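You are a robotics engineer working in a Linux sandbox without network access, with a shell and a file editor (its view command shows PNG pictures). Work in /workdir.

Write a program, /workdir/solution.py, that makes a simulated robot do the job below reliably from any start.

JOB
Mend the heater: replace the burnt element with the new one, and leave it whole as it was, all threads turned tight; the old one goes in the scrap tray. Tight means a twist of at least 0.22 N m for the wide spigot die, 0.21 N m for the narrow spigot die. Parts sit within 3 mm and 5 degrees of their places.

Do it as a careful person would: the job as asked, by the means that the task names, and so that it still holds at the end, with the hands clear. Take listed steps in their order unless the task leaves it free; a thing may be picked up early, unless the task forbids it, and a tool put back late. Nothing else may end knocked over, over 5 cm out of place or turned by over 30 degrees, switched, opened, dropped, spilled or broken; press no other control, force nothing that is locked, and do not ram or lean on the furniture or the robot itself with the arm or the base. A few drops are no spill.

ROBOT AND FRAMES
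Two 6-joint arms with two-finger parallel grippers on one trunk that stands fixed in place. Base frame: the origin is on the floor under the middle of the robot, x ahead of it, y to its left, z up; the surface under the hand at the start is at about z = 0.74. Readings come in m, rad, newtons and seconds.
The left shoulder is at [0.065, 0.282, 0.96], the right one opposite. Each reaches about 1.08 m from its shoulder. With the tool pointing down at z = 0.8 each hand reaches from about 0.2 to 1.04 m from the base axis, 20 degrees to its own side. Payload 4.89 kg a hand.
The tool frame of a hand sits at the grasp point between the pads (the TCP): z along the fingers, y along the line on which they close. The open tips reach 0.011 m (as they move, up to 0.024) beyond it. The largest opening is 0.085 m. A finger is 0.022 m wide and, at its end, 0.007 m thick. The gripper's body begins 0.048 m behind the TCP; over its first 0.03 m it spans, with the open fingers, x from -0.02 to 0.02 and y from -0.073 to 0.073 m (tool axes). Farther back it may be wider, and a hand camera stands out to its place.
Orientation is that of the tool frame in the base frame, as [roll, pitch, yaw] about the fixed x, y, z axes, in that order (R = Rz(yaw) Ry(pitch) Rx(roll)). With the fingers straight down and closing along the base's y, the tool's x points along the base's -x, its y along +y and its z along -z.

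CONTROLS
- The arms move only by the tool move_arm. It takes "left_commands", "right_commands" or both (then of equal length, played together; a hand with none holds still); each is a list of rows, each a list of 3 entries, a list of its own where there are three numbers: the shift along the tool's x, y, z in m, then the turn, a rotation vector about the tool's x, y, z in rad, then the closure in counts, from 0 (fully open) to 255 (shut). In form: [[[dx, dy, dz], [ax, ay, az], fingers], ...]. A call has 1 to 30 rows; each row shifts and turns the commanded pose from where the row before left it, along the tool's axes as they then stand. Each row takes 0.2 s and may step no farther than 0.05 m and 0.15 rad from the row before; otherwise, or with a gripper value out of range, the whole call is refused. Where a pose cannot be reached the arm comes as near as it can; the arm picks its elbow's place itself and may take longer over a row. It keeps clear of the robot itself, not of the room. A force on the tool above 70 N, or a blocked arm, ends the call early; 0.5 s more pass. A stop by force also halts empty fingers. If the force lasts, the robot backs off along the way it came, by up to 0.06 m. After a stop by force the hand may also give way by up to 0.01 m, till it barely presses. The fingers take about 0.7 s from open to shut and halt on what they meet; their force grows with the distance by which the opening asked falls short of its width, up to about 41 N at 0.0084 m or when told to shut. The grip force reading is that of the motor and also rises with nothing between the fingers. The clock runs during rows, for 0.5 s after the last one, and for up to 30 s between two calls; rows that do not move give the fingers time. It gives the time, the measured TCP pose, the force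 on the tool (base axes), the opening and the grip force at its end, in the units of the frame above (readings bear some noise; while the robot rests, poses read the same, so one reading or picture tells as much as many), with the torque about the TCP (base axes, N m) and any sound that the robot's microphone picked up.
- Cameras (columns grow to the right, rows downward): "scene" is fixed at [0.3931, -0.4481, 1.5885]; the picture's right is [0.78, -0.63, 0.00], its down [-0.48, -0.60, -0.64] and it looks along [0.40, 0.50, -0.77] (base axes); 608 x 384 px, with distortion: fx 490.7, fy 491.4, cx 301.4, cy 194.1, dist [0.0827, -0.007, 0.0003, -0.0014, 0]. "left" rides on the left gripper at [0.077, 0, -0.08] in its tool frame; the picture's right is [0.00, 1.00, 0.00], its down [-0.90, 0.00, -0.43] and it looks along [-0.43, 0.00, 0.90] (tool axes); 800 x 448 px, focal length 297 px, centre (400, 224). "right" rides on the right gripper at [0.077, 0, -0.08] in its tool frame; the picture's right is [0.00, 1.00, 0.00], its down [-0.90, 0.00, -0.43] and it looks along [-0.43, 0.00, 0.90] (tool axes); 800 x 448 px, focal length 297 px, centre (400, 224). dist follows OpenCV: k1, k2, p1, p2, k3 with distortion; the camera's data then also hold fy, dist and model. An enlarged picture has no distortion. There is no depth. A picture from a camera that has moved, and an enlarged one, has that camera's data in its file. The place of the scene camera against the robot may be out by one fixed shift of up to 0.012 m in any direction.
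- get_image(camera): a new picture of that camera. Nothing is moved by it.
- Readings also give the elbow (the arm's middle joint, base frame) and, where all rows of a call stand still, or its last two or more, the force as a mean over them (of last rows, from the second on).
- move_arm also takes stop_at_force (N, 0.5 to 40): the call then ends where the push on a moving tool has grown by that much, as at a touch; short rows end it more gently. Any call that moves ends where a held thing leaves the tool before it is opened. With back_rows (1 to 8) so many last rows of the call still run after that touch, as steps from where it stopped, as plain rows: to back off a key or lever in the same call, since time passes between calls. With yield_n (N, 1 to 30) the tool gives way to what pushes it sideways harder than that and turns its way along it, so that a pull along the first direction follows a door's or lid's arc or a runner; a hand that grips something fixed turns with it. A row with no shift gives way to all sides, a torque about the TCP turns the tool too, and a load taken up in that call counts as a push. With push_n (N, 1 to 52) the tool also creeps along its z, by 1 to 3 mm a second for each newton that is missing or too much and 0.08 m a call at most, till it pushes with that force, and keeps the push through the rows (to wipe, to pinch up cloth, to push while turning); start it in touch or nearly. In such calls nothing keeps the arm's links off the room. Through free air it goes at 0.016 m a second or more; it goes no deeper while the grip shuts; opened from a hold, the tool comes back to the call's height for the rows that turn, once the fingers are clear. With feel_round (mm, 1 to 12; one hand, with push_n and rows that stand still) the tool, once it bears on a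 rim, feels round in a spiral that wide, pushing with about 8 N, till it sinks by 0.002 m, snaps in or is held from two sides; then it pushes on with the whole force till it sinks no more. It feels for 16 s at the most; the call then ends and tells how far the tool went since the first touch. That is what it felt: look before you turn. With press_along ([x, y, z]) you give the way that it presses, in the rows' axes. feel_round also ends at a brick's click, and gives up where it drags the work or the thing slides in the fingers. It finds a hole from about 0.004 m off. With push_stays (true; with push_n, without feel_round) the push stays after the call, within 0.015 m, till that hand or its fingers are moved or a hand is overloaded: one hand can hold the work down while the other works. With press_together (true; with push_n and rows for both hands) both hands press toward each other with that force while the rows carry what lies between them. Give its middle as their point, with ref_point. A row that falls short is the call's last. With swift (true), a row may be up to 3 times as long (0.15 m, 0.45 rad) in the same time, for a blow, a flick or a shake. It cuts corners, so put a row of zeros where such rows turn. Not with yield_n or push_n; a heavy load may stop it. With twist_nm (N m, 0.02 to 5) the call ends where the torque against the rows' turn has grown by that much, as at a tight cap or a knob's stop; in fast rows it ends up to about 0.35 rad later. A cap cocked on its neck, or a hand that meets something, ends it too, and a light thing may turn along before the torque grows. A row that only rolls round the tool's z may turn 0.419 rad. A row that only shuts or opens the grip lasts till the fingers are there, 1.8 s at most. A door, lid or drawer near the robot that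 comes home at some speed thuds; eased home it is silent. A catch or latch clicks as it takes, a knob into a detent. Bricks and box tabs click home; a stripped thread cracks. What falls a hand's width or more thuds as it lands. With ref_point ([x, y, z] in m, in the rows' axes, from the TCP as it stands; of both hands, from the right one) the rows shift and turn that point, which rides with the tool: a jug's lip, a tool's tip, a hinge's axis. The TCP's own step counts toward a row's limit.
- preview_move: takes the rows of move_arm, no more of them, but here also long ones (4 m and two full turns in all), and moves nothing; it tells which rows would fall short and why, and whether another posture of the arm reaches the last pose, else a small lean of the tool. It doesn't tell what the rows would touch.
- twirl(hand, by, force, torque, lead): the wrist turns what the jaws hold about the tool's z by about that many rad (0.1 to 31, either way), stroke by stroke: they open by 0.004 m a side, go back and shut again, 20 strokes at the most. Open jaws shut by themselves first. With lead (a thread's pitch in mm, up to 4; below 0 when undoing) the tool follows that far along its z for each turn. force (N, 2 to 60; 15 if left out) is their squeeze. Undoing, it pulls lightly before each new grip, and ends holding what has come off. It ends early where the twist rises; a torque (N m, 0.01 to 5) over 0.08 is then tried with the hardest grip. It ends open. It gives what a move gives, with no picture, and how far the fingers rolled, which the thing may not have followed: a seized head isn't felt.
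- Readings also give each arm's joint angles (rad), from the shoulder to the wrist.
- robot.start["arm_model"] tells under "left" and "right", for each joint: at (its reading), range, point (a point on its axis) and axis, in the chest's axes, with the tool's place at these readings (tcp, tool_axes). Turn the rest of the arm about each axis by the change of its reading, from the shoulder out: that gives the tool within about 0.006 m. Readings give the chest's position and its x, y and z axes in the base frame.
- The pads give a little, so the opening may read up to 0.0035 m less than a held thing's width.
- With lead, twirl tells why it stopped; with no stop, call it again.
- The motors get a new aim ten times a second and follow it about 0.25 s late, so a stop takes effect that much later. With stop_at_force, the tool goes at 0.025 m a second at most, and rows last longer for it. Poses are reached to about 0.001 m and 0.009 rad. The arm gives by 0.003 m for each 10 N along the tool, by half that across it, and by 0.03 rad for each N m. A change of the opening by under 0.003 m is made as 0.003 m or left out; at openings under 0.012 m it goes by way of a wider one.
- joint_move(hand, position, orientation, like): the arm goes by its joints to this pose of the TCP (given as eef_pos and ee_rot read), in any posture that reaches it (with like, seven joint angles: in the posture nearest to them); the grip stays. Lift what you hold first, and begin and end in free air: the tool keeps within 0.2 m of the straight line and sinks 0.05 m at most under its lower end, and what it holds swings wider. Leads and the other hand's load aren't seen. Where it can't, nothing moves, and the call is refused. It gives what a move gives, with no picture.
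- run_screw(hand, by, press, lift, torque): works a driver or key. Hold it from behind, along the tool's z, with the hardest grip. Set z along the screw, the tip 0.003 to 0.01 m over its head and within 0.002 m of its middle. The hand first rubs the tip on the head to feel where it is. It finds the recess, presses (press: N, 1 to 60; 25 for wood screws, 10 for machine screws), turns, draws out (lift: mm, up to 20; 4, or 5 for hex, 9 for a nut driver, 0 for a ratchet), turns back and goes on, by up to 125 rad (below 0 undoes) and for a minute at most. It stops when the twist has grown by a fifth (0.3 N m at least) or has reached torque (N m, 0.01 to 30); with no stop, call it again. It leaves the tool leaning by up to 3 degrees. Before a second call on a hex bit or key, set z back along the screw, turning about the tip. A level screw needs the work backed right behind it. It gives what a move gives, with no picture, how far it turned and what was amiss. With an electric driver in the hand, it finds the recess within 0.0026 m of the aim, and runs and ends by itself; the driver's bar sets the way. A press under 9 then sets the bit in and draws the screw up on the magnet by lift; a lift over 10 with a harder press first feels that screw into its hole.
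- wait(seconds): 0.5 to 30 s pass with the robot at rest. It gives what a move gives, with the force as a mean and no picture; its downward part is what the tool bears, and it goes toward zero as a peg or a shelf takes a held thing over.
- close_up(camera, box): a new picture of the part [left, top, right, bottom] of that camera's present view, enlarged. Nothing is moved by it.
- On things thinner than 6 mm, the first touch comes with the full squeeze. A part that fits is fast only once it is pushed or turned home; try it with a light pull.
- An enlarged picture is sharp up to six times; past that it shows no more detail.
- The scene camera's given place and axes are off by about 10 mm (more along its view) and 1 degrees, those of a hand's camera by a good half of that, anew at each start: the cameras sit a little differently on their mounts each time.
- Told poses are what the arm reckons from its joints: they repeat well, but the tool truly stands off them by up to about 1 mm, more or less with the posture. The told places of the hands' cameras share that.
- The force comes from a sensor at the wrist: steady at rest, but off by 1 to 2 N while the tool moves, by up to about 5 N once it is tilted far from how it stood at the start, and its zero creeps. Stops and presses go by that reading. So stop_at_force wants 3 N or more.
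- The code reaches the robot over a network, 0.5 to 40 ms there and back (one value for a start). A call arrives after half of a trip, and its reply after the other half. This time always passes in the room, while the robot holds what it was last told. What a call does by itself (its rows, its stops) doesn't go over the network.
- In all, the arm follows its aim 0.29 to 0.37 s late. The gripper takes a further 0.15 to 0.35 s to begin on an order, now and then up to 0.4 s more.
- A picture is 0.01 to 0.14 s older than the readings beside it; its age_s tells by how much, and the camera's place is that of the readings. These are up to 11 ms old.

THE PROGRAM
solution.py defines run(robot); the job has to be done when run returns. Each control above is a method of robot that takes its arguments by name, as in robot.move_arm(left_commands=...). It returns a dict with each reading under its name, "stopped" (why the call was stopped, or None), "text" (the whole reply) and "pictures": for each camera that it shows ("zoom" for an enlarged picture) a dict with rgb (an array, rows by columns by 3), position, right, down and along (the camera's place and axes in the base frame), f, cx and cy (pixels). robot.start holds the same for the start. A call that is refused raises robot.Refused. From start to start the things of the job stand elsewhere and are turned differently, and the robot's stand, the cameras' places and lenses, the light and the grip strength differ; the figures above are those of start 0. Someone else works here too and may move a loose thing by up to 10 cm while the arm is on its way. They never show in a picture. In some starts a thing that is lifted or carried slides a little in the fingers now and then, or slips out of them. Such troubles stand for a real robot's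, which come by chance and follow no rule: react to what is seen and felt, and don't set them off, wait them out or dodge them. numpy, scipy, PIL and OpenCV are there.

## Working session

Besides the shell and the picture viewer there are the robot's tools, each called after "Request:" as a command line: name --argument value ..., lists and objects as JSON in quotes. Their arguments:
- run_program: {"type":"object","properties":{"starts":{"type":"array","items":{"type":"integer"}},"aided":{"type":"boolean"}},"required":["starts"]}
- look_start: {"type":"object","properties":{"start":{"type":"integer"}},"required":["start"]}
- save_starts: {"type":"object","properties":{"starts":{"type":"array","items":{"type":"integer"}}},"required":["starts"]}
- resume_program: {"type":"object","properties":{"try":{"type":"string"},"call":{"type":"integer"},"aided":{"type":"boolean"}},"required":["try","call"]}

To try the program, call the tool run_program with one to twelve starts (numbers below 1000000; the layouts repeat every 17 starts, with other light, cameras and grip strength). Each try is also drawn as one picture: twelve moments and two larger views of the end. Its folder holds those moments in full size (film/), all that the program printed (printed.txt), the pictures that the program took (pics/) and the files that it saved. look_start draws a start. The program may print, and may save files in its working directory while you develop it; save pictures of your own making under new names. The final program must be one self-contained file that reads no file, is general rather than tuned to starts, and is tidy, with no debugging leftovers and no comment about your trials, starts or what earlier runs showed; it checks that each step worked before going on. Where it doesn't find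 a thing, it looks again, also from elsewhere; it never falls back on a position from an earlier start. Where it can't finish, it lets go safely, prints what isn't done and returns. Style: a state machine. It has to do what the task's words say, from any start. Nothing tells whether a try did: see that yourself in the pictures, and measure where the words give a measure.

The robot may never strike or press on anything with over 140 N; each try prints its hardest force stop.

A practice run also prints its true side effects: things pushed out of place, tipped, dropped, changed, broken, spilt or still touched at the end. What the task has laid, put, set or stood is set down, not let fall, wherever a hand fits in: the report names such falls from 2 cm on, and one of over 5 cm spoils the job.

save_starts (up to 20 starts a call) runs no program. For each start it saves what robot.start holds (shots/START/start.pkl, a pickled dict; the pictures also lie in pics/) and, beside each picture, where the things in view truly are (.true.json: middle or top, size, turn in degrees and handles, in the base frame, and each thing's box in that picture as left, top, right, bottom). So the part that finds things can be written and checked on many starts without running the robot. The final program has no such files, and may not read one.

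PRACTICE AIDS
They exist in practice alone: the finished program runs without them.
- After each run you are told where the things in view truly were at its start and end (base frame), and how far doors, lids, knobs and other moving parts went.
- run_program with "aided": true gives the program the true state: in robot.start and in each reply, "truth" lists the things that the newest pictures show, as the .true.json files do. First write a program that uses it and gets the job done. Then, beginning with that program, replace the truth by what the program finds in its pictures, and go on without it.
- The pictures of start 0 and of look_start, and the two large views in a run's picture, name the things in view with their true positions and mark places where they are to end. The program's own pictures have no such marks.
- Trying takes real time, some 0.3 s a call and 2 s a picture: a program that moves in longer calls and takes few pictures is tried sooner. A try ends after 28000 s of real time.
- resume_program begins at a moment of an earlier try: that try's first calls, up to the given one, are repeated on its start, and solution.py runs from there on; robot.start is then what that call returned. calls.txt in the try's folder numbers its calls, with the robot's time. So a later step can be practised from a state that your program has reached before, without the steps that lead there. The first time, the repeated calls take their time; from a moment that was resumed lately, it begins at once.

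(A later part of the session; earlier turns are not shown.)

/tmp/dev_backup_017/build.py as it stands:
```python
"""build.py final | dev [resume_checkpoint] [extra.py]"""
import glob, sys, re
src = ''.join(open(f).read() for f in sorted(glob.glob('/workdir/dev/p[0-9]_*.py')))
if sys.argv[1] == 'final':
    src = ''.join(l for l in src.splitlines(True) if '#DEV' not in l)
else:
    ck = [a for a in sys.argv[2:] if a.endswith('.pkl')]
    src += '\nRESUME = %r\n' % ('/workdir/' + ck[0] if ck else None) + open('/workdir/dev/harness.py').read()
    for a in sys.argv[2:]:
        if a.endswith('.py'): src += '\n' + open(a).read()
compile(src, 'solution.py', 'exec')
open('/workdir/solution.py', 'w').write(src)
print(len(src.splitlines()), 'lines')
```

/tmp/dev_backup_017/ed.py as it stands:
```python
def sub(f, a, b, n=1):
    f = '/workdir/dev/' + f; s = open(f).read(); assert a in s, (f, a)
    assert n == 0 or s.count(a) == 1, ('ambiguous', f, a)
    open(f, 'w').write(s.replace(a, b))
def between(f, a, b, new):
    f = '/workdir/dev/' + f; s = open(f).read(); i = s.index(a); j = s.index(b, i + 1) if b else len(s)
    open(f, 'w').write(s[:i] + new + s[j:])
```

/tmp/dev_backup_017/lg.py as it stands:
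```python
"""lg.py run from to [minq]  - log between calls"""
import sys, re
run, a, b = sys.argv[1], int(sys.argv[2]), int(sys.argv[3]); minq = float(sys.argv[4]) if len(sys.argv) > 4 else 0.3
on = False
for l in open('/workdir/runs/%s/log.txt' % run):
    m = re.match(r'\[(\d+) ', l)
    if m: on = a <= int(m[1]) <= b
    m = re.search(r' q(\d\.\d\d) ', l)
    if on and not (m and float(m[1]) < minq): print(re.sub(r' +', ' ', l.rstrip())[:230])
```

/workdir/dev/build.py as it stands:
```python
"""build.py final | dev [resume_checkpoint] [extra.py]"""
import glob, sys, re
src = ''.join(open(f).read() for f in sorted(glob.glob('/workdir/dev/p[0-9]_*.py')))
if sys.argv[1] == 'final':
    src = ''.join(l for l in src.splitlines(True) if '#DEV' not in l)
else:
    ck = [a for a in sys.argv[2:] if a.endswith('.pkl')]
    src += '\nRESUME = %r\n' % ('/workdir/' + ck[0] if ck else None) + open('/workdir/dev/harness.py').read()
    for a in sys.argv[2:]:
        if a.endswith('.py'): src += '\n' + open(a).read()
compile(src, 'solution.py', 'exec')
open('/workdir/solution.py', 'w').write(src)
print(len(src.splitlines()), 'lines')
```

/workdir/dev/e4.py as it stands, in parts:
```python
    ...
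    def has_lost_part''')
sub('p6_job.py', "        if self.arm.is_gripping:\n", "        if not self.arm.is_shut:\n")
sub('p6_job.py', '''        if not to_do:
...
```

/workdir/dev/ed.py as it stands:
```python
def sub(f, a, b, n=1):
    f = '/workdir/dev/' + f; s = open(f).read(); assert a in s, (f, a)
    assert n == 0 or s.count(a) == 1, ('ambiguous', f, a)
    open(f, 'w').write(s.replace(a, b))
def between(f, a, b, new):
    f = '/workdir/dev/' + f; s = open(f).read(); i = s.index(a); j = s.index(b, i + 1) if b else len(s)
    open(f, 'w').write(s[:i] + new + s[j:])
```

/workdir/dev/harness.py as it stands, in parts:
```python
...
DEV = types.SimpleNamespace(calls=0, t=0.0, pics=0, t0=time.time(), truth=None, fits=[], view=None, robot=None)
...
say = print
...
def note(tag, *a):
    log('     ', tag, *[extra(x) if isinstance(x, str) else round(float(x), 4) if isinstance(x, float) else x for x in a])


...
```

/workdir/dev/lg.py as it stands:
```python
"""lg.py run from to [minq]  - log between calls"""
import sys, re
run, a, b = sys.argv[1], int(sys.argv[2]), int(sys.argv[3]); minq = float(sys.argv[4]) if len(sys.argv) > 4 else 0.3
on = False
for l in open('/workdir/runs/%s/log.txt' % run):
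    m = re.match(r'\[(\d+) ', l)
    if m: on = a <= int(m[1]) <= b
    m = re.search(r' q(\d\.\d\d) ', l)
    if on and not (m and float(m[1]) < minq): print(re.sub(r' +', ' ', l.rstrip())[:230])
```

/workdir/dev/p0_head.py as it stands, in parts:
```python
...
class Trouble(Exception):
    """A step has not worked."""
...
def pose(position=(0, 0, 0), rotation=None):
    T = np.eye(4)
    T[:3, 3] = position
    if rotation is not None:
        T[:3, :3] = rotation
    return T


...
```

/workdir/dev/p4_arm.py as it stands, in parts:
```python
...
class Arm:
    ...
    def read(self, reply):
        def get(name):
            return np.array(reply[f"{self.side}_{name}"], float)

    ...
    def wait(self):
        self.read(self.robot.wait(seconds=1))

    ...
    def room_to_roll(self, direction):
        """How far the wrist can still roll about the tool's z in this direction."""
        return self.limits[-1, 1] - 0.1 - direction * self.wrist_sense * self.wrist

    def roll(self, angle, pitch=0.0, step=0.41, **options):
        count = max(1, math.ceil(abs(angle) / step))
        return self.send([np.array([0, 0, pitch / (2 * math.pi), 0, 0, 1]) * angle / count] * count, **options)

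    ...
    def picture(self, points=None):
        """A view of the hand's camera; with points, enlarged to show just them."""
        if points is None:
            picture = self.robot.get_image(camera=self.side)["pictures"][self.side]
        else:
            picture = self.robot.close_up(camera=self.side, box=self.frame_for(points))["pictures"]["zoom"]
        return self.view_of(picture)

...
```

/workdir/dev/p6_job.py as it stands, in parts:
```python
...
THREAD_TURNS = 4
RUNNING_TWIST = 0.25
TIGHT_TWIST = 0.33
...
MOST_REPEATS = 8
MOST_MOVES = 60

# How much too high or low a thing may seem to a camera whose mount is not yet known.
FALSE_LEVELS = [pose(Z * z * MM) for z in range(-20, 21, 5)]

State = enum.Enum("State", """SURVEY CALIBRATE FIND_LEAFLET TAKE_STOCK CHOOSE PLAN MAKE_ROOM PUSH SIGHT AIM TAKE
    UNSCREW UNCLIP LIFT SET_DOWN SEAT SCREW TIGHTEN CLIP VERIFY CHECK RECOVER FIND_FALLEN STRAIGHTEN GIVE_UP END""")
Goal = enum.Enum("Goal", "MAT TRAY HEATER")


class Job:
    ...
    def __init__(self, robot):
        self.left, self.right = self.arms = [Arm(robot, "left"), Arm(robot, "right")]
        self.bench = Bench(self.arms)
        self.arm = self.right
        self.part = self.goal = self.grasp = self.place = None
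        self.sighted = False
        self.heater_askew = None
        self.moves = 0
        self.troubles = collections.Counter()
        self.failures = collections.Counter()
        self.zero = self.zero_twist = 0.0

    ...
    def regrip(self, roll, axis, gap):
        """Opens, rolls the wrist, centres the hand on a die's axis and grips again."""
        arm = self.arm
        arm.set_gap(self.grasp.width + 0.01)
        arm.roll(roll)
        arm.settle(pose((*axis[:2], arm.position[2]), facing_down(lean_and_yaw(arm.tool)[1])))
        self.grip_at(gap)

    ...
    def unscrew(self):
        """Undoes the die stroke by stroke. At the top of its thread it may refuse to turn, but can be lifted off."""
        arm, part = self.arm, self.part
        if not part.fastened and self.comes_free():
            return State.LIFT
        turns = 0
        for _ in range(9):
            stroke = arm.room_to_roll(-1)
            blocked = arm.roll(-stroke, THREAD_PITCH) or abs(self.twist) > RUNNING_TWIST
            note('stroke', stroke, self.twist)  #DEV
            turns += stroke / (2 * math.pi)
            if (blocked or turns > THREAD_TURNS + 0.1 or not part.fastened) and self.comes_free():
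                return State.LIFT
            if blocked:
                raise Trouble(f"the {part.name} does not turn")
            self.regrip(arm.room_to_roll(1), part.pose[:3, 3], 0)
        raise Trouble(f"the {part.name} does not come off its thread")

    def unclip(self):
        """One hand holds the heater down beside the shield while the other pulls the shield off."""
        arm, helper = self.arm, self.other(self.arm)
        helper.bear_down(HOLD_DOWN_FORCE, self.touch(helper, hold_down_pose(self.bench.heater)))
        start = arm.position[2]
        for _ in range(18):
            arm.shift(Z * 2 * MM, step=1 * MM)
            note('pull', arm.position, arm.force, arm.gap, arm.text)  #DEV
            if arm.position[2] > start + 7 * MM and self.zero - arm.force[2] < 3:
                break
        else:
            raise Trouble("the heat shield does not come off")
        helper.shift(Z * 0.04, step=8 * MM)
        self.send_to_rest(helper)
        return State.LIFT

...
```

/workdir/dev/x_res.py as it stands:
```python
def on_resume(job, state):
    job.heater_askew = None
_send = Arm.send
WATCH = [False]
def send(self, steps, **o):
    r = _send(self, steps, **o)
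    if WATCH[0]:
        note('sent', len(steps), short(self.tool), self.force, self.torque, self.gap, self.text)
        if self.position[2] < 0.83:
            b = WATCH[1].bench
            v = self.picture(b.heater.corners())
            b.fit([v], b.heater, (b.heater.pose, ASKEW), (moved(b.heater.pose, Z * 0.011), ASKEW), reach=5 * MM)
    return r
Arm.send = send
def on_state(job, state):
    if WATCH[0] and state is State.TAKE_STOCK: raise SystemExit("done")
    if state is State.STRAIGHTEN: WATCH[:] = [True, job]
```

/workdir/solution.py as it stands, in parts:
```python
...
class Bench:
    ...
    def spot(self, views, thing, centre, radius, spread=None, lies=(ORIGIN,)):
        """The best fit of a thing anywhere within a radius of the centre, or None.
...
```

```bash
cd /workdir; python3 dev/lg.py 042_start315 55 135 0.0 | cut -c1-260 | head -60
```

```text
[59 t137 r341] CHOOSE None None right
[59 t137 r341] PLAN narrow die MAT right
[59 t137 r343] AIM narrow die MAT left
 fit p20 heater IN_FIXTURE q0.71 s0.78 (784.2 40.5 780.1 | 0.0 -0.0 90.0) d=[ 0. 0.1 0. 0. -0. 0.4] col=[216 197 131]
[63 t148 r352] TAKE narrow die MAT left
[72 t160 r363] UNSCREW narrow die MAT left
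 stroke 1.1443 -0.5
 free? 5.1
>>> UNSCREW: the narrow die does not turn
[75 t164 r373] RECOVER narrow die MAT left
[78 t168 r380] TAKE_STOCK narrow die MAT left
[78 t168 r380] CHOOSE narrow die MAT left
[78 t168 r380] PLAN narrow die MAT left
[78 t168 r382] AIM narrow die MAT left
 truth flat plate half [0.784, 0.063, 0.799] -89.0 0 [0.794, 0.804]
 truth perforated heat shield [0.786, -0.028, 0.799] -89.0 0 [0.787, 0.81]
 truth wide spigot die [0.785, 0.04, 0.819] -89.0 0 [0.804, 0.834]
 truth narrow spigot die [0.783, 0.106, 0.819] -155.0 0 [0.804, 0.834]
 truth burnt element [0.785, 0.047, 0.796] -89.0 0 [0.784, 0.808]
 truth grooved plate half [0.784, 0.041, 0.797] -89.0 0 [0.78, 0.814]
 fit p21 heater IN_FIXTURE q0.74 s0.78 (784.8 40.4 780.1 | 0.0 -0.0 91.0) d=[-0.1 -0.6 0. 0. 0. 17. ] col=[207 188 127]
[81 t174 r387] TAKE narrow die MAT left
[90 t185 r395] UNSCREW narrow die MAT left
 stroke 1.1443 -0.5
 free? 8.4
>>> UNSCREW: the narrow die does not turn
[93 t189 r405] RECOVER narrow die MAT left
[96 t193 r411] TAKE_STOCK narrow die MAT left
[96 t193 r411] CHOOSE narrow die MAT left
[96 t193 r411] PLAN narrow die MAT left
[96 t193 r413] AIM narrow die MAT left
 fit p22 heater IN_FIXTURE q0.73 s1.00 (784.6 40.4 780.1 | -0.0 -0.0 90.9) d=[-0. 0.2 -0. -0. -0. -1.4] col=[186 165 82]
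[100 t204 r423] TAKE narrow die MAT left
[109 t216 r432] UNSCREW narrow die MAT left
 stroke 4.2893 -0.52
 free? 7.9
>>> UNSCREW: the narrow die does not turn
[112 t221 r445] RECOVER narrow die MAT left
[115 t225 r451] TAKE_STOCK narrow die MAT left
[115 t225 r451] CHOOSE narrow die MAT left
[115 t225 r451] PLAN narrow die MAT left
[115 t225 r453] AIM narrow die MAT left
 truth wide spigot die [0.784, 0.04, 0.819] -89.0 0 [0.804, 0.834]
 truth narrow spigot die [0.783, 0.106, 0.819] -154.0 0 [0.804, 0.834]
 fit p23 heater IN_FIXTURE q0.75 s1.00 (784.7 40.8 780.1 | -0.0 -0.0 90.9) d=[ 0.4 -0.1 -0. -0. -0. -0.1] col=[206 181 92]
[119 t237 r463] TAKE narrow die MAT left
[128 t248 r473] UNSCREW narrow die MAT left
 stroke 4.2843 -0.62
 free? 6.6
>>> UNSCREW: the narrow die does not turn
[131 t254 r489] RECOVER narrow die MAT left
[134 t258 r497] TAKE_STOCK narrow die MAT left
[134 t258 r497] CHOOSE narrow die MAT left
[134 t258 r497] PLAN narrow die MAT left
[134 t258 r499] AIM narrow die MAT right
 truth wide spigot die [0.785, 0.04, 0.819] -89.0 0 [0.804, 0.834]
 fit p24 heater IN_FIXTURE q0.69 s0.74 (784.4 41.0 780.0 | 0.0 -0.0 91.0) d=[ 0.3 0.2 0. 0. -0. 1. ] col=[195 164 96]
```

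```bash
cd /workdir
python3 dev/build.py final; cp solution.py dev/final_a.py; grep -l "does not turn\|does not come off its" runs/*/log.txt; for r in $(grep -l "does not turn\|does not come off its" runs/*/log.txt); do echo $r; grep -E "stroke|truth (wide|narrow)" $r | head -8 | cut -c1-140; done 2>/dev/null | head -90
```

```text
2147 lines
runs/019_start200/log.txt
runs/025_start305/log.txt
runs/035_start303/log.txt
runs/036_start402/log.txt
runs/042_start315/log.txt
runs/019_start200/log.txt
      truth wide spigot die [0.684, -0.06, 0.819] -90.0 0 [0.804, 0.834]
      truth narrow spigot die [0.684, 0.006, 0.819] -90.0 0 [0.804, 0.834]
      truth narrow spigot die [0.684, 0.006, 0.831] -29.0 0 [0.816, 0.846]
      truth narrow spigot die [0.625, 0.074, 0.799] -175.0 0 [0.784, 0.814]
      truth narrow spigot die [0.624, 0.075, 0.765] -175.0 0 [0.75, 0.78]
      truth wide spigot die [0.684, -0.061, 0.819] -176.0 0 [0.804, 0.834]
      truth wide spigot die [0.684, -0.061, 0.819] -175.0 0 [0.804, 0.834]
      truth wide spigot die [0.684, -0.06, 0.819] -173.0 0 [0.804, 0.834]
runs/025_start305/log.txt
      truth wide spigot die [0.684, -0.06, 0.819] -90.0 0 [0.804, 0.834]
      truth narrow spigot die [0.684, 0.006, 0.819] -90.0 0 [0.804, 0.834]
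      truth narrow spigot die [0.684, 0.007, 0.833] -29.0 0 [0.818, 0.848]
      truth narrow spigot die [0.624, 0.076, 0.799] -175.0 0 [0.784, 0.814]
      truth narrow spigot die [0.624, 0.077, 0.765] -175.0 0 [0.75, 0.78]
      truth wide spigot die [0.684, -0.06, 0.819] 177.0 0 [0.804, 0.834]
      truth narrow spigot die [0.624, 0.076, 0.765] -175.0 0 [0.75, 0.78]
      truth wide spigot die [0.684, -0.06, 0.819] 178.0 0 [0.804, 0.834]
runs/035_start303/log.txt
      truth wide spigot die [0.734, 0.04, 0.819] -90.0 0 [0.804, 0.834]
      truth narrow spigot die [0.734, 0.106, 0.819] -90.0 0 [0.804, 0.834]
      truth wide spigot die [0.735, 0.04, 0.819] -91.0 0 [0.804, 0.834]
      truth narrow spigot die [0.733, 0.106, 0.819] -170.0 0 [0.804, 0.834]
runs/036_start402/log.txt
      stroke 1.0643 -0.02
      stroke 5.9123 -0.03
      stroke 5.9113 -0.03
      stroke 5.9053 0.0
      stroke 5.9143 -0.02
      stroke 5.9073 0.01
runs/042_start315/log.txt
      truth wide spigot die [0.784, 0.04, 0.819] -90.0 0 [0.804, 0.834]
      truth narrow spigot die [0.784, 0.106, 0.819] -90.0 0 [0.804, 0.834]
      stroke 1.1443 -0.5
      truth wide spigot die [0.785, 0.04, 0.819] -89.0 0 [0.804, 0.834]
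      truth narrow spigot die [0.783, 0.106, 0.819] -155.0 0 [0.804, 0.834]
      stroke 1.1443 -0.5
      stroke 4.2893 -0.52
      truth wide spigot die [0.784, 0.04, 0.819] -89.0 0 [0.804, 0.834]
```

```bash
cd /workdir; python3 dev/lg.py 042_start320 400 560 0.5 | cut -c1-200 | head -70; grep "truth perf" runs/042_start320/log.txt | cut -c1-120 | tail -12; grep -o "^\[[0-9]* t[0-9]* r[0-9]*\] [A-Z_]*" runs/042_start320/log.txt | awk '{print $4}' | sort | uniq -c
```

```text
[401 t672 r1068] LIFT heat shield HEATER right
 free? 0.5
 truth perforated heat shield [0.691, -0.139, 0.798] -90.0 0 [0.787, 0.809]
 fit p78 heat shield IN_GRIP q0.88 s0.90 (690.5 -138.9 786.7 | 0.0 0.0 90.4) d=[ 0.2 -0. 0.2 -0.1 -0.2 -1.4] col=[105 121 121]
[404 t675 r1074] SEAT heat shield HEATER right
 CHAOS drop heat shield at row 7 of 9
>>> SEAT: the heat shield has slipped out of the fingers
[407 t682 r1083] RECOVER heat shield HEATER right
[408 t684 r1084] FIND_FALLEN heat shield HEATER right
 truth flat plate half [0.734, 0.064, 0.799] -89.0 0 [0.794, 0.804]
 truth perforated heat shield [0.723, -0.062, 0.78] -105.0 36 [0.75, 0.81]
 fit p79,80,83 heat shield ASKEW q0.76 s1.00 (728.2 -57.5 771.2 | -17.1 -32.2 74.9) d=[-3. 0.7 1. 30.8 56.1 41.6] col=[87 97 91]
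 fit p84,85 heat shield ASKEW q0.81 s1.00 (728.2 -57.2 771.7 | -17.1 -32.3 75.0) d=[ 0.4 0. 0.3 1.7 -1.6 1.5] col=[88 98 89]
[423 t746 r1371] TAKE_STOCK heat shield HEATER right
[423 t746 r1372] CHOOSE heat shield HEATER right
[423 t746 r1372] PLAN heat shield MAT right
[423 t746 r1401] MAKE_ROOM heat shield MAT right
[423 t746 r1401] PUSH heat shield MAT right
[429 t788 r1458] FIND_FALLEN heat shield MAT right
 fit p90 heat shield ASKEW q0.52 s0.97 (714.9 -68.6 778.0 | -170.7 83.4 -106.6) d=[ -1.9 -3.9 -0.6 -71.5 113.6 -22.9] col=[164 175 177]
 fit p86,87,90 heat shield ASKEW q0.80 s1.00 (728.2 -57.7 771.3 | -17.8 -32.4 75.1) d=[ 0.7 0.8 -1.6 21.7 51.4 44.1] col=[ 99 109 99]
 fit p93,94 heat shield ASKEW q0.83 s1.00 (728.3 -57.9 770.4 | -17.1 -32.0 74.9) d=[-0.6 0.1 -0.7 9.5 8.4 -0.9] col=[83 92 86]
[448 t857 r1690] TAKE_STOCK heat shield MAT right
[448 t857 r1691] CHOOSE heat shield MAT right
[448 t857 r1691] PLAN heat shield MAT right
[448 t857 r1720] MAKE_ROOM heat shield MAT right
[448 t857 r1720] PUSH heat shield MAT right
[454 t899 r1782] FIND_FALLEN heat shield MAT right
 fit p95,96,99 heat shield ASKEW q0.76 s1.00 (728.3 -57.6 771.1 | -17.6 -32.4 75.1) d=[-1. 0. -0.8 23.6 52.4 43.1] col=[101 110 101]
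 fit p102,103 heat shield ASKEW q0.84 s1.00 (728.1 -57.7 771.0 | -17.1 -32.1 75.0) d=[-0.2 0.1 -0. 8.1 5.3 0.5] col=[84 92 87]
[473 t965 r1924] TAKE_STOCK heat shield MAT right
[473 t965 r1924] CHOOSE heat shield MAT right
[473 t965 r1924] PLAN heat shield MAT right
[473 t965 r1936] MAKE_ROOM heat shield MAT right
[473 t965 r1936] PUSH heat shield MAT right
[479 t1004 r1983] FIND_FALLEN heat shield MAT right
 fit p108 heat shield ASKEW q0.54 s0.97 (714.8 -68.6 778.4 | -170.7 83.4 -106.7) d=[ -2.3 -0.9 -1.4 -70.9 113.8 -22.7] col=[156 167 167]
 fit p104,105,108 heat shield ASKEW q0.78 s1.00 (728.1 -57.6 771.6 | -17.9 -32.6 75.4) d=[-0.2 1. -0.5 21.4 47.6 46.3] col=[ 96 105 96]
 fit p111,112 heat shield ASKEW q0.82 s1.00 (728.2 -57.6 770.8 | -17.1 -32.1 74.9) d=[-0.3 0.1 -0.7 10.5 10.1 -3.5] col=[84 93 86]
[498 t1072 r2127] TAKE_STOCK heat shield MAT right
[498 t1072 r2127] CHOOSE heat shield MAT right
[498 t1072 r2127] PLAN heat shield MAT right
[498 t1072 r2140] MAKE_ROOM heat shield MAT right
[498 t1072 r2140] PUSH heat shield MAT right
[504 t1108 r2177] FIND_FALLEN heat shield MAT right
 fit p117 heat shield LEVEL q-0.00 s0.04 (736.4 20.7 776.1 | -31.0 90.0 148.7) d=[-0. 0. -1.6 5.9 -0. -0. ] col=None
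 fit p117 heat shield ASKEW q0.58 s0.97 (715.7 -69.3 777.5 | -161.9 82.6 -97.9) d=[ -1.4 -4.6 -1.5 -69.5 121.7 -44.5] col=[167 177 174]
 fit p113,114,117 heat shield ASKEW q0.79 s1.00 (728.3 -57.7 771.1 | -17.7 -32.4 75.2) d=[ -2.4 0.7 0.5 -42.1 81.3 -46.4] col=[105 115 104]
 fit p120,121 heat shield ASKEW q0.81 s1.00 (728.0 -57.5 771.0 | -17.0 -31.9 74.9) d=[ 0. 0.3 -0.1 9.4 9.2 -2.5] col=[81 90 83]
[523 t1175 r2325] TAKE_STOCK heat shield MAT right
[523 t1175 r2325] CHOOSE heat shield MAT right
[523 t1175 r2325] PLAN heat shield MAT right
[523 t1175 r2332] MAKE_ROOM heat shield MAT right
[523 t1175 r2332] PUSH heat shield MAT right
[529 t1203 r2362] FIND_FALLEN heat shield MAT right
 fit p122,123,126 heat shield ASKEW q0.79 s1.00 (728.1 -57.7 771.5 | -17.6 -32.5 75.2) d=[ 0. 1.6 -0.5 25.4 49.8 43.7] col=[89 98 90]
 fit p127,128 heat shield ASKEW q0.83 s1.00 (728.1 -57.5 771.3 | -17.2 -32.1 75.0) d=[ 0.1 0.1 -0.3 5.3 8.3 -0.2] col=[77 85 79]
[544 t1261 r2505] TAKE_STOCK heat shield MAT right
[544 t1261 r2505] CHOOSE heat shield MAT right
[544 t1261 r2505] PLAN heat shield MAT right
[544 t1261 r2511] MAKE_ROOM heat shield MAT right
[544 t1261 r2511] PUSH heat shield MAT right
[550 t1288 r2536] FIND_FALLEN heat shield MAT right
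 fit p133 heat shield LEVEL q-0.00 s0.10 (736.3 20.2 776.1 | -69.9 90.0 109.1) d=[-0. 0. -1. 16.3 -0. -0. ] col=None
 fit p133 heat shield ASKEW q0.53 s0.96 (714.4 -68.0 778.2 | 179.6 84.0 -116.3) d=[ -2.2 -2.2 -0.9 -71.1 105.3 -3.1] col=[148 161 159]
 fit p129,130,133 heat shield ASKEW q0.79 s1.00 (728.2 -57.6 771.3 | -17.7 -32.5 75.1) d=[-1.1 0.9 -0.2 23.2 51. 43.7] col=[ 94 103 94]
 fit p136,137 heat shield ASKEW q0.81 s1.00 (728.0 -57.6 771.2 | -17.1 -32.2 75.0) d=[-0. 0.2 -0. 9.1 5.1 -0.6] col=[81 89 81]
      truth perforated heat shield [0.734, -0.028, 0.799] -90.0 0 [0.787, 0.81]
      truth perforated heat shield [0.735, -0.028, 0.799] -90.0 0 [0.787, 0.81]
      truth perforated heat shield [0.736, -0.028, 0.799] -89.0 0 [0.787, 0.81]
      truth perforated heat shield [0.735, -0.027, 0.845] -89.0 0 [0.834, 0.856]
      truth perforated heat shield [0.691, -0.14, 0.796] -89.0 0 [0.785, 0.808]
      truth perforated heat shield [0.691, -0.139, 0.761] -89.0 0 [0.75, 0.772]
      truth perforated heat shield [0.69, -0.139, 0.761] -90.0 0 [0.75, 0.773]
      truth perforated heat shield [0.691, -0.139, 0.798] -90.0 0 [0.787, 0.809]
      truth perforated heat shield [0.723, -0.062, 0.78] -105.0 36 [0.75, 0.81]
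      8 AIM
      1 CALIBRATE
     61 CHOOSE
     53 FIND_FALLEN
      1 FIND_LEAFLET
      1 GIVE_UP
      8 LIFT
     52 MAKE_ROOM
     64 PLAN
     52 PUSH
      1 RECOVER
      3 SEAT
      5 SET_DOWN
      4 SIGHT
      1 SURVEY
      8 TAKE
     61 TAKE_STOCK
      1 UNCLIP
      2 UNSCREW
      7 VERIFY
```

```bash
cd /workdir; ls runs | awk -F_ '{a[$1]=a[$1]" "$2} END{for(k in a) print k, substr(a[k],1,40)}' | sort | sed -n 19,32p; head -40 dev/xj.py; for r in runs/02[0-4]* runs/02[6-9]* runs/030*; do echo $r $(grep -c . $r/log.txt) $(grep "truth wide" $r/log.txt | awk '{print $8}' | head -12| tr '\n' ' '); done | head -30
```

```text
020  start200
021  start200
022  start200
023  start200
024  start200
025  start300 start301 start302 start303 sta
026  start305
027  start305
028  start305
029  start305
030  start305
031  start101 start108 start2 start200 start
032  start300 start301 start302 start303 sta
033  start112 start113 start114 start115 sta
def die_yaw(job):
    t = DEV.robot.inner.get_image(camera='left')['truth']; t = t['things'] if isinstance(t, dict) else t
    y = {x['name'].split()[0]: x.get('yaw') for x in t}
    return (y[job.part.name.split()[0]] - y['flat'] + 180) % 360 - 180

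VARIANTS = {-47: 'slow', -77: 'fast', -95: 'fast', 164: 'tight', 78: 'light', -110: 'light', 107: 'narrow', 87: 'narrow', 126: 'slow', 70: 'fast', 36: 'tight', 62: 'light'}

def on_state(job, state):
    if state is not State.LOOSEN: return
    h = heading(job.bench.new.pose) + math.pi
    v = VARIANTS[min(VARIANTS, key=lambda a: abs(wrap(math.radians(a) - h)))]
    if job.part is not (job.bench.narrow if v == 'narrow' else job.bench.wide): return
    arm = job.arm; axis = arm.position.copy()
    arm.set_gap(0.05); arm.roll(math.pi / 2)
    arm.settle(pose(axis, facing_down(-math.pi / 2)))
    arm.set_gap(job.grasp.width - 5 * MM if v == 'light' else 0)
    say(v, [l for l in arm.text.split('\n') if 'left_grasp' in l])
    def rows(angles): return arm.send([np.array([0, 0, THREAD_PITCH / (2 * math.pi), 0, 0, 1]) * a for a in angles])
    rows([0.03] if v != 'light' else [0.02])
    plan, per = {'slow': ([-0.04] + [-0.01] * 20 + [0.01] * 20 + [0.04], 1), 'fast': ([-0.41, 0, 0, 0.41, 0, 0] * 5, 5),
                 'tight': ([-0.03, -0.03, -0.02, 0.02, 0.03, 0.03] * 5, 5), 'light': ([-0.03] * 8 + [-0.06, 0.06] + [0.03] * 8, 1),
                 'narrow': ([-0.03] * 8 + [-0.06, 0.06] + [0.03] * 8, 1)}[v]
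    out, t0, n, last = [], time.time(), 0, None
    while time.time() - t0 < 1700:
        s = rows(plan); n += per; t = arm.torque[2]
        if s or last is None or abs(t - last) > 0.1 or len(out) * 12 * per < n:
            y = die_yaw(job); out.append('%d:%d/%d' % (n, t * 100, y))
            if s or abs(y) > 20: out.append('EVENT ' + extra(arm.text)); break
        if t < 0.28: rows([0.02])
        last = t
    say(v, 'cycles', n, *out)
    arm.set_gap(0.05); arm.shift(Z * 0.04)
    raise SystemExit('experiment over')
runs/020_start200 50 -89.0 -65.0 49.0 58.0
runs/021_start200 63 -176.0
runs/022_start200 39 -49.0 -8.0
runs/023_start200 13 53.0
runs/024_start200 60 -176.0
runs/026_start305
runs/027_start305
runs/028_start305
runs/029_start305
runs/030_start305grep: runs/026_start305/log.txt: No such file or directory
grep: runs/026_start305/log.txt: No such file or directory
grep: runs/027_start305/log.txt: No such file or directory
grep: runs/027_start305/log.txt: No such file or directory
grep: runs/028_start305/log.txt: No such file or directory
grep: runs/028_start305/log.txt: No such file or directory
grep: runs/029_start305/log.txt: No such file or directory
grep: runs/029_start305/log.txt: No such file or directory
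grep: runs/030_start305/log.txt: No such file or directory
grep: runs/030_start305/log.txt: No such file or directory
```

```bash
cd /workdir; cut -c1-150 runs/021_start200/log.txt | sed -n 1,63p | awk 'NR<8 || NR%4==0'; echo; cut -c1-150 runs/024_start200/log.txt | awk 'NR<8 || NR%5==0'
cat > dev/x_creep.py <<'E'
def die_yaw(job):
    t = DEV.robot.inner.get_image(camera='left')['truth']; t = t['things'] if isinstance(t, dict) else t
    y = {x['name'].split()[0]: x.get('yaw') for x in t}
    return y.get(job.part.name.split()[0]), y.get('flat')
def on_resume(job, state):
    arm = job.arm
    arm.read(DEV.robot.start)
    say('start', die_yaw(job), job.twist)
    arm.roll(-0.3, step=0.1); say('wound', die_yaw(job), job.twist)
    for k in range(3):
        arm.read(DEV.robot.wait(seconds=15)); say('held', die_yaw(job), job.twist)
        arm.roll(-0.15, step=0.05); say('wound', job.twist)
    axis = job.part.pose[:3, 3]
    for step in (0.05, 0.41, 0.41):
        job.regrip(arm.room_to_roll(1), axis, 0)
        for k in range(4):
            arm.roll(-1.45, step=step); say('rubbed', step, die_yaw(job), job.twist, arm.force)
    raise SystemExit('over')
E
python3 dev/build.py dev runs/042_start315/ck/90_UNSCREW.pkl /workdir/dev/x_creep.py
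```

```text
time_s: 227.4
left_eef_pos: [0.6844, -0.0606, 0.8383]
left_ee_rot: [3.138, -0.004, -1.737]
left_contact_force: [-1.2, 1.1, 0.6]
left_ft_torque: [-0.1, -0.21, -0.32]
left_finger_gap: 0.0392
left_grasp_force: 33.1
left_joint angles: [0.483, 0.85, 0.0, 1.143, 1.991, 1.566, 1.89]
right_contact_force: [-0.3, 0.4, -0.4]
right_joint angles: [-0.162, -0.073, 0.0, 1.934, 1.861, 1.571, -0.162]
chest axes: [[1.0, 0.0, 0.0001], [0.0, 1.0, -0.0001], [-0.0001, 0.0001, 1.0]]
      truth element [0.775, -0.26, 0.76] -95.0 0 [0.748, 0.772]
      truth narrow spigot die [0.624, 0.075, 0.765] -175.0 0 [0.75, 0.78]
      truth scrap tray [0.599, -0.303, 0.762] -90.0 0 [0.75, 0.775]
shut wrist 0.387 gap 39.2 sq 33.8 pos [684.4 -60.5 838.4] F [-0.6  1.6  1.3] T [-0.39 -0.12 -0.15] 
slow wrist 0.525 gap 39.6 sq 33.4 pos [684.3 -60.5 838.4] F [-0.3  1.   1.4] T [-0.13 -0.07 -0.72] 
slow wrist 0.696 gap 39.2 sq 33.7 pos [684.2 -60.5 838.5] F [-1.  -0.6  2.6] T [ 0.13 -0.07 -0.37] 
slow wrist 0.850 gap 39.6 sq 33.5 pos [684.  -60.7 838.6] F [-0.1  0.1  2. ] T [ 0.02 -0.03 -0.83] 
slow wrist 1.012 gap 39.6 sq 34.1 pos [684.2 -60.6 838.7] F [-0.7  0.7  1.2] T [-0.06 -0.1  -0.57] 
slow wrist 1.169 gap 39.2 sq 33.7 pos [684.1 -60.8 838.7] F [-0.9  0.4  3.1] T [ 0.03 -0.1  -0.7 ] 
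slow wrist 1.332 gap 39.6 sq 33.6 pos [684.3 -60.6 838.7] F [-0.9  0.1  1.2] T [ 0.03 -0.13 -0.69] 

twirl wrist 0.197 gap 59.6 sq 0.1 pos [683.5 -60.1 840.8] F [-0.6  0.2  1.3] T [-0.01 -0.09 -0.03] fingers rolled: -3.997 | strokes: 3
time_s: 257.5
left_eef_pos: [0.6835, -0.0601, 0.8408]
left_ee_rot: [-3.138, -0.005, 2.856]
left_contact_force: [-0.6, 0.2, 1.3]
left_mean force: [-0.53, 0.47, 1.19]
left_ft_torque: [-0.01, -0.09, -0.03]
left_joint angles: [0.483, 0.845, 0.0, 1.141, 1.983, 1.567, 0.197]
right_mean force: [-0.08, 0.53, -0.28]
right_elbow: [0.03, -0.4078, 1.384]
      truth element [0.775, -0.26, 0.76] -95.0 0 [0.748, 0.772]
      truth burnt element [0.684, -0.053, 0.796] -89.0 0 [0.784, 0.808]
twirl wrist 1.023 gap 58.3 sq 0.1 pos [684.  -60.2 842.3] F [-0.7  0.6  1.1] T [-0.07 -0.09 -0.04] fingers rolled: -3.997 | strokes: 3
left_mean force: [-0.8, 0.2, 1.73]
left_elbow: [0.3381, 0.266, 1.243]
right_ft_torque: [-0.09, -0.03, 0.0]
chest position: [-0.0001, 0.0001, 0.9599]
>>> done: calls 135 sim 279.2 real 133
2306 lines
```

Request:
resume_program --try "042_start315" --call 90 --aided true

```text
start 315: the program ran to its end; ended at 302 s after 54 calls; force stops 0; side effects: rw narrow is still touched; picture: runs/043_start315/film.png
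truly, at the start (base frame, m): element middle [0.856, -0.202, 0.76], turned -17.0 degrees; flat plate half middle [0.784, 0.063, 0.799], turned -90.0 degrees; perforated heat shield middle [0.784, -0.028, 0.799], turned -90.0 degrees; wide spigot die middle [0.784, 0.04, 0.819], turned -90.0 degrees; narrow spigot die middle [0.784, 0.106, 0.819], turned -90.0 degrees; scrap top [0.699, -0.203, 0.754], turned -90.0 degrees; scrap tray middle [0.699, -0.203, 0.762], turned -90.0 degrees; grooved plate half middle [0.784, 0.041, 0.797], turned -90.0 degrees; rework kit board middle [0.794, 0.042, 0.765], turned -90.0 degrees
truly, at the end (base frame, m): element middle [0.856, -0.202, 0.76], turned -17.0 degrees; flat plate half middle [0.784, 0.064, 0.799], turned -89.0 degrees; perforated heat shield middle [0.786, -0.027, 0.799], turned -89.0 degrees; wide spigot die middle [0.784, 0.041, 0.819], turned -89.0 degrees; narrow spigot die middle [0.783, 0.107, 0.819], turned -151.0 degrees; burnt element middle [0.784, 0.048, 0.796], turned -89.0 degrees; scrap top [0.699, -0.203, 0.754], turned -90.0 degrees; grooved plate half middle [0.784, 0.042, 0.797], turned -89.0 degrees; rework kit board middle [0.794, 0.042, 0.765], turned -90.0 degrees; rework kit leaflet middle [1.069, 0.04, 0.873], turned -90.0 degrees; scrap tray middle [0.699, -0.203, 0.762], turned -90.0 degrees
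start (-155.0, -89.0) 0.01
wound (-155.0, -89.0) -0.52
held (-154.0, -89.0) -0.16999999999999998
wound -0.43
held (-154.0, -89.0) -0.11
wound -0.22
held (-154.0, -89.0) -0.049999999999999996
wound -0.58
rubbed 0.05 (-153.0, -89.0) -0.27999999999999997 [-0.3 -0.6  0.1]
rubbed 0.05 (-153.0, -89.0) -0.43 [ 0.  -0.3  0.8]
rubbed 0.05 (-152.0, -89.0) -0.57 [-0.1  0.3  2.5]
rubbed 0.05 (-152.0, -89.0) -0.27 [-0.1  0.2  0.1]
rubbed 0.41 (-152.0, -89.0) -0.21 [-0.4 -0.2  0.5]
rubbed 0.41 (-152.0, -89.0) -0.45 [-1.6  0.5  2.6]
rubbed 0.41 (-152.0, -89.0) -0.52 [-0.7 -2.6  2.4]
rubbed 0.41 (-151.0, -89.0) -0.25 [-0.1 -0.7  2.3]
rubbed 0.41 (-151.0, -89.0) -0.22 [-3.3  0.3  0.7]
rubbed 0.41 (-151.0, -89.0) -0.47 [-0.5  0.6  2.9]
rubbed 0.41 (-151.0, -89.0) -0.53 [-1.7 -0.5  2.5]
rubbed 0.41 (-151.0, -89.0) -0.24 [ 1.9 -0.5  1.1]
[127] done: calls 127 sim 301.8 real 413
```

```bash
cd /workdir; cat runs/036_*/log.txt runs/042_*/log.txt | grep " stroke " | awk '{print $3}' | sort -n | uniq -c | tr '\n' ';'; cd dev; python3 - <<'E'
from ed import *
sub('p6_job.py','''            if blocked:
                raise Trouble(f"the {part.name} does not turn")
''','''            if blocked:
                return State.WORK_LOOSE
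''')
sub('p6_job.py','''    def unclip(self):''','''    def work_loose(self):
        """The pads slide round a die that sits too tight for them. Their steady drag undoes it little by little."""
        arm = self.arm
        while self.slow_strokes < MOST_SLOW_STROKES:
            self.slow_strokes += 1
            self.regrip(arm.room_to_roll(1), self.part.pose[:3, 3], 0)
            while arm.room_to_roll(-1) > 0.9:
                if arm.roll(-0.89, step=0.03):
                    raise Trouble(f"the {arm.side} hand was stopped as it turned")
                if abs(self.twist) < RUNNING_TWIST:
                    return State.UNSCREW
            note('slow', self.slow_strokes, self.twist, arm.picture() and 0)  #DEV
        raise Trouble(f"the {self.part.name} does not turn")

    def unclip(self):''')
sub('p6_job.py','RUNNING_TWIST = 0.25','RUNNING_TWIST = 0.14')
sub('p6_job.py','MOST_MOVES = 60\n','MOST_MOVES = 60\nMOST_SLOW_STROKES = 60\n')
sub('p6_job.py','self.moves = 0\n','self.moves = self.slow_strokes = 0\n')
between('p6_job.py','State = enum.Enum','Goal = enum','''State = enum.Enum("State", """SURVEY CALIBRATE FIND_LEAFLET TAKE_STOCK CHOOSE PLAN MAKE_ROOM PUSH SIGHT
    AIM TAKE UNSCREW WORK_LOOSE UNCLIP LIFT SET_DOWN SEAT SCREW TIGHTEN CLIP VERIFY
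    CHECK RECOVER FIND_FALLEN STRAIGHTEN GIVE_UP END""")
''')
open('x_res.py','w').write('''def on_resume(job, state):
    job.slow_strokes = 0
def on_state(job, state):
    if state is State.SET_DOWN: raise SystemExit('done')
''')
E
cd ..; python3 dev/build.py dev runs/042_start315/ck/90_UNSCREW.pkl /workdir/dev/x_res.py
```

```text
      1 -0.62;      1 -0.52;      2 -0.5;      1 -0.43;      4 -0.07;      6 -0.06;     24 -0.05;     68 -0.04;     52 -0.03;     36 -0.02;     23 -0.01;     34 0.0;     17 0.01;      6 0.02;2308 lines
```

Request:
resume_program --try "042_start315" --call 90 --aided true

```text
start 315: the program ran to its end; ended at 1141 s after 272 calls; force stops 0; side effects: rw narrow is still touched; picture: runs/044_start315/film.png
truly, at the start (base frame, m): element middle [0.856, -0.202, 0.76], turned -17.0 degrees; flat plate half middle [0.784, 0.063, 0.799], turned -90.0 degrees; perforated heat shield middle [0.784, -0.028, 0.799], turned -90.0 degrees; wide spigot die middle [0.784, 0.04, 0.819], turned -90.0 degrees; narrow spigot die middle [0.784, 0.106, 0.819], turned -90.0 degrees; scrap top [0.699, -0.203, 0.754], turned -90.0 degrees; scrap tray middle [0.699, -0.203, 0.762], turned -90.0 degrees; grooved plate half middle [0.784, 0.041, 0.797], turned -90.0 degrees; rework kit board middle [0.794, 0.042, 0.765], turned -90.0 degrees
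truly, at the end (base frame, m): element middle [0.856, -0.202, 0.76], turned -17.0 degrees; flat plate half middle [0.784, 0.063, 0.799], turned -89.0 degrees; perforated heat shield middle [0.786, -0.028, 0.799], turned -89.0 degrees; wide spigot die middle [0.785, 0.04, 0.819], turned -89.0 degrees; narrow spigot die middle [0.785, 0.105, 0.85], turned 100.0 degrees; burnt element middle [0.785, 0.047, 0.796], turned -89.0 degrees; scrap top [0.7, -0.203, 0.754], turned -90.0 degrees; grooved plate half middle [0.785, 0.041, 0.797], turned -89.0 degrees; rework kit board middle [0.794, 0.042, 0.765], turned -90.0 degrees; rework kit leaflet middle [1.069, 0.04, 0.873], turned -90.0 degrees; scrap tray middle [0.7, -0.203, 0.762], turned -90.0 degrees
[362] done: calls 362 sim 1140.9 real 2267
```

```bash
cd /workdir; grep -E "truth narrow|slow|stroke|^\[" runs/044_start315/log.txt | cut -c1-80 | sed 's/truth narrow spigot die//' | tr -s ' ' | tr '\n' ';' | cut -c1-3500
```

```text
[90 t0 r1] UNSCREW narrow die MAT left; stroke 1.1443 -0.52;[93 t189 r10] WORK_LOOSE narrow die MAT left; [0.783, 0.106, 0.819] -152.0 0 [0.804, 0.834]; slow 1 -0.3 0; [0.783, 0.106, 0.819] -149.0 0 [0.804, 0.834]; slow 2 -0.38 0; [0.783, 0.107, 0.819] -147.0 0 [0.804, 0.834]; slow 3 -0.45 0; [0.783, 0.107, 0.819] -144.0 0 [0.804, 0.834]; slow 4 -0.47 0; [0.783, 0.106, 0.819] -141.0 0 [0.804, 0.834]; slow 5 -0.6 0; [0.783, 0.106, 0.819] -138.0 0 [0.804, 0.834]; slow 6 -0.51 0; [0.783, 0.106, 0.819] -135.0 0 [0.804, 0.834]; slow 7 -0.37 0; [0.783, 0.106, 0.819] -132.0 0 [0.804, 0.834]; slow 8 -0.19 0; [0.783, 0.106, 0.819] -129.0 0 [0.804, 0.834]; slow 9 -0.34 0; [0.783, 0.106, 0.819] -126.0 0 [0.804, 0.834]; slow 10 -0.42 0; [0.783, 0.106, 0.819] -123.0 0 [0.804, 0.834]; slow 11 -0.47 0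; [0.783, 0.106, 0.819] -120.0 0 [0.804, 0.834]; slow 12 -0.48 0; [0.783, 0.106, 0.819] -117.0 0 [0.804, 0.834]; slow 13 -0.58 0; [0.784, 0.107, 0.819] -114.0 0 [0.804, 0.834]; slow 14 -0.5 0; [0.783, 0.106, 0.819] -111.0 0 [0.804, 0.834]; slow 15 -0.33 0; [0.783, 0.106, 0.819] -108.0 0 [0.804, 0.834]; slow 16 -0.28 0; [0.783, 0.106, 0.819] -105.0 0 [0.804, 0.834]; slow 17 -0.35 0; [0.784, 0.106, 0.819] -98.0 0 [0.804, 0.834]; slow 18 -0.53 0;[329 t1084 r2159] UNSCREW narrow die MAT left; stroke 4.1093 -0.03; stroke 5.9143 -0.05; stroke 5.9043 -0.04; stroke 5.9213 -0.04; stroke 5.9113 0.0;[359 t1138 r2263] LIFT narrow die MAT left; [0.785, 0.105, 0.85] 100.0 0 [0.835, 0.865];[362 t1141 r2267] SET_DOWN narrow die MAT left;
```

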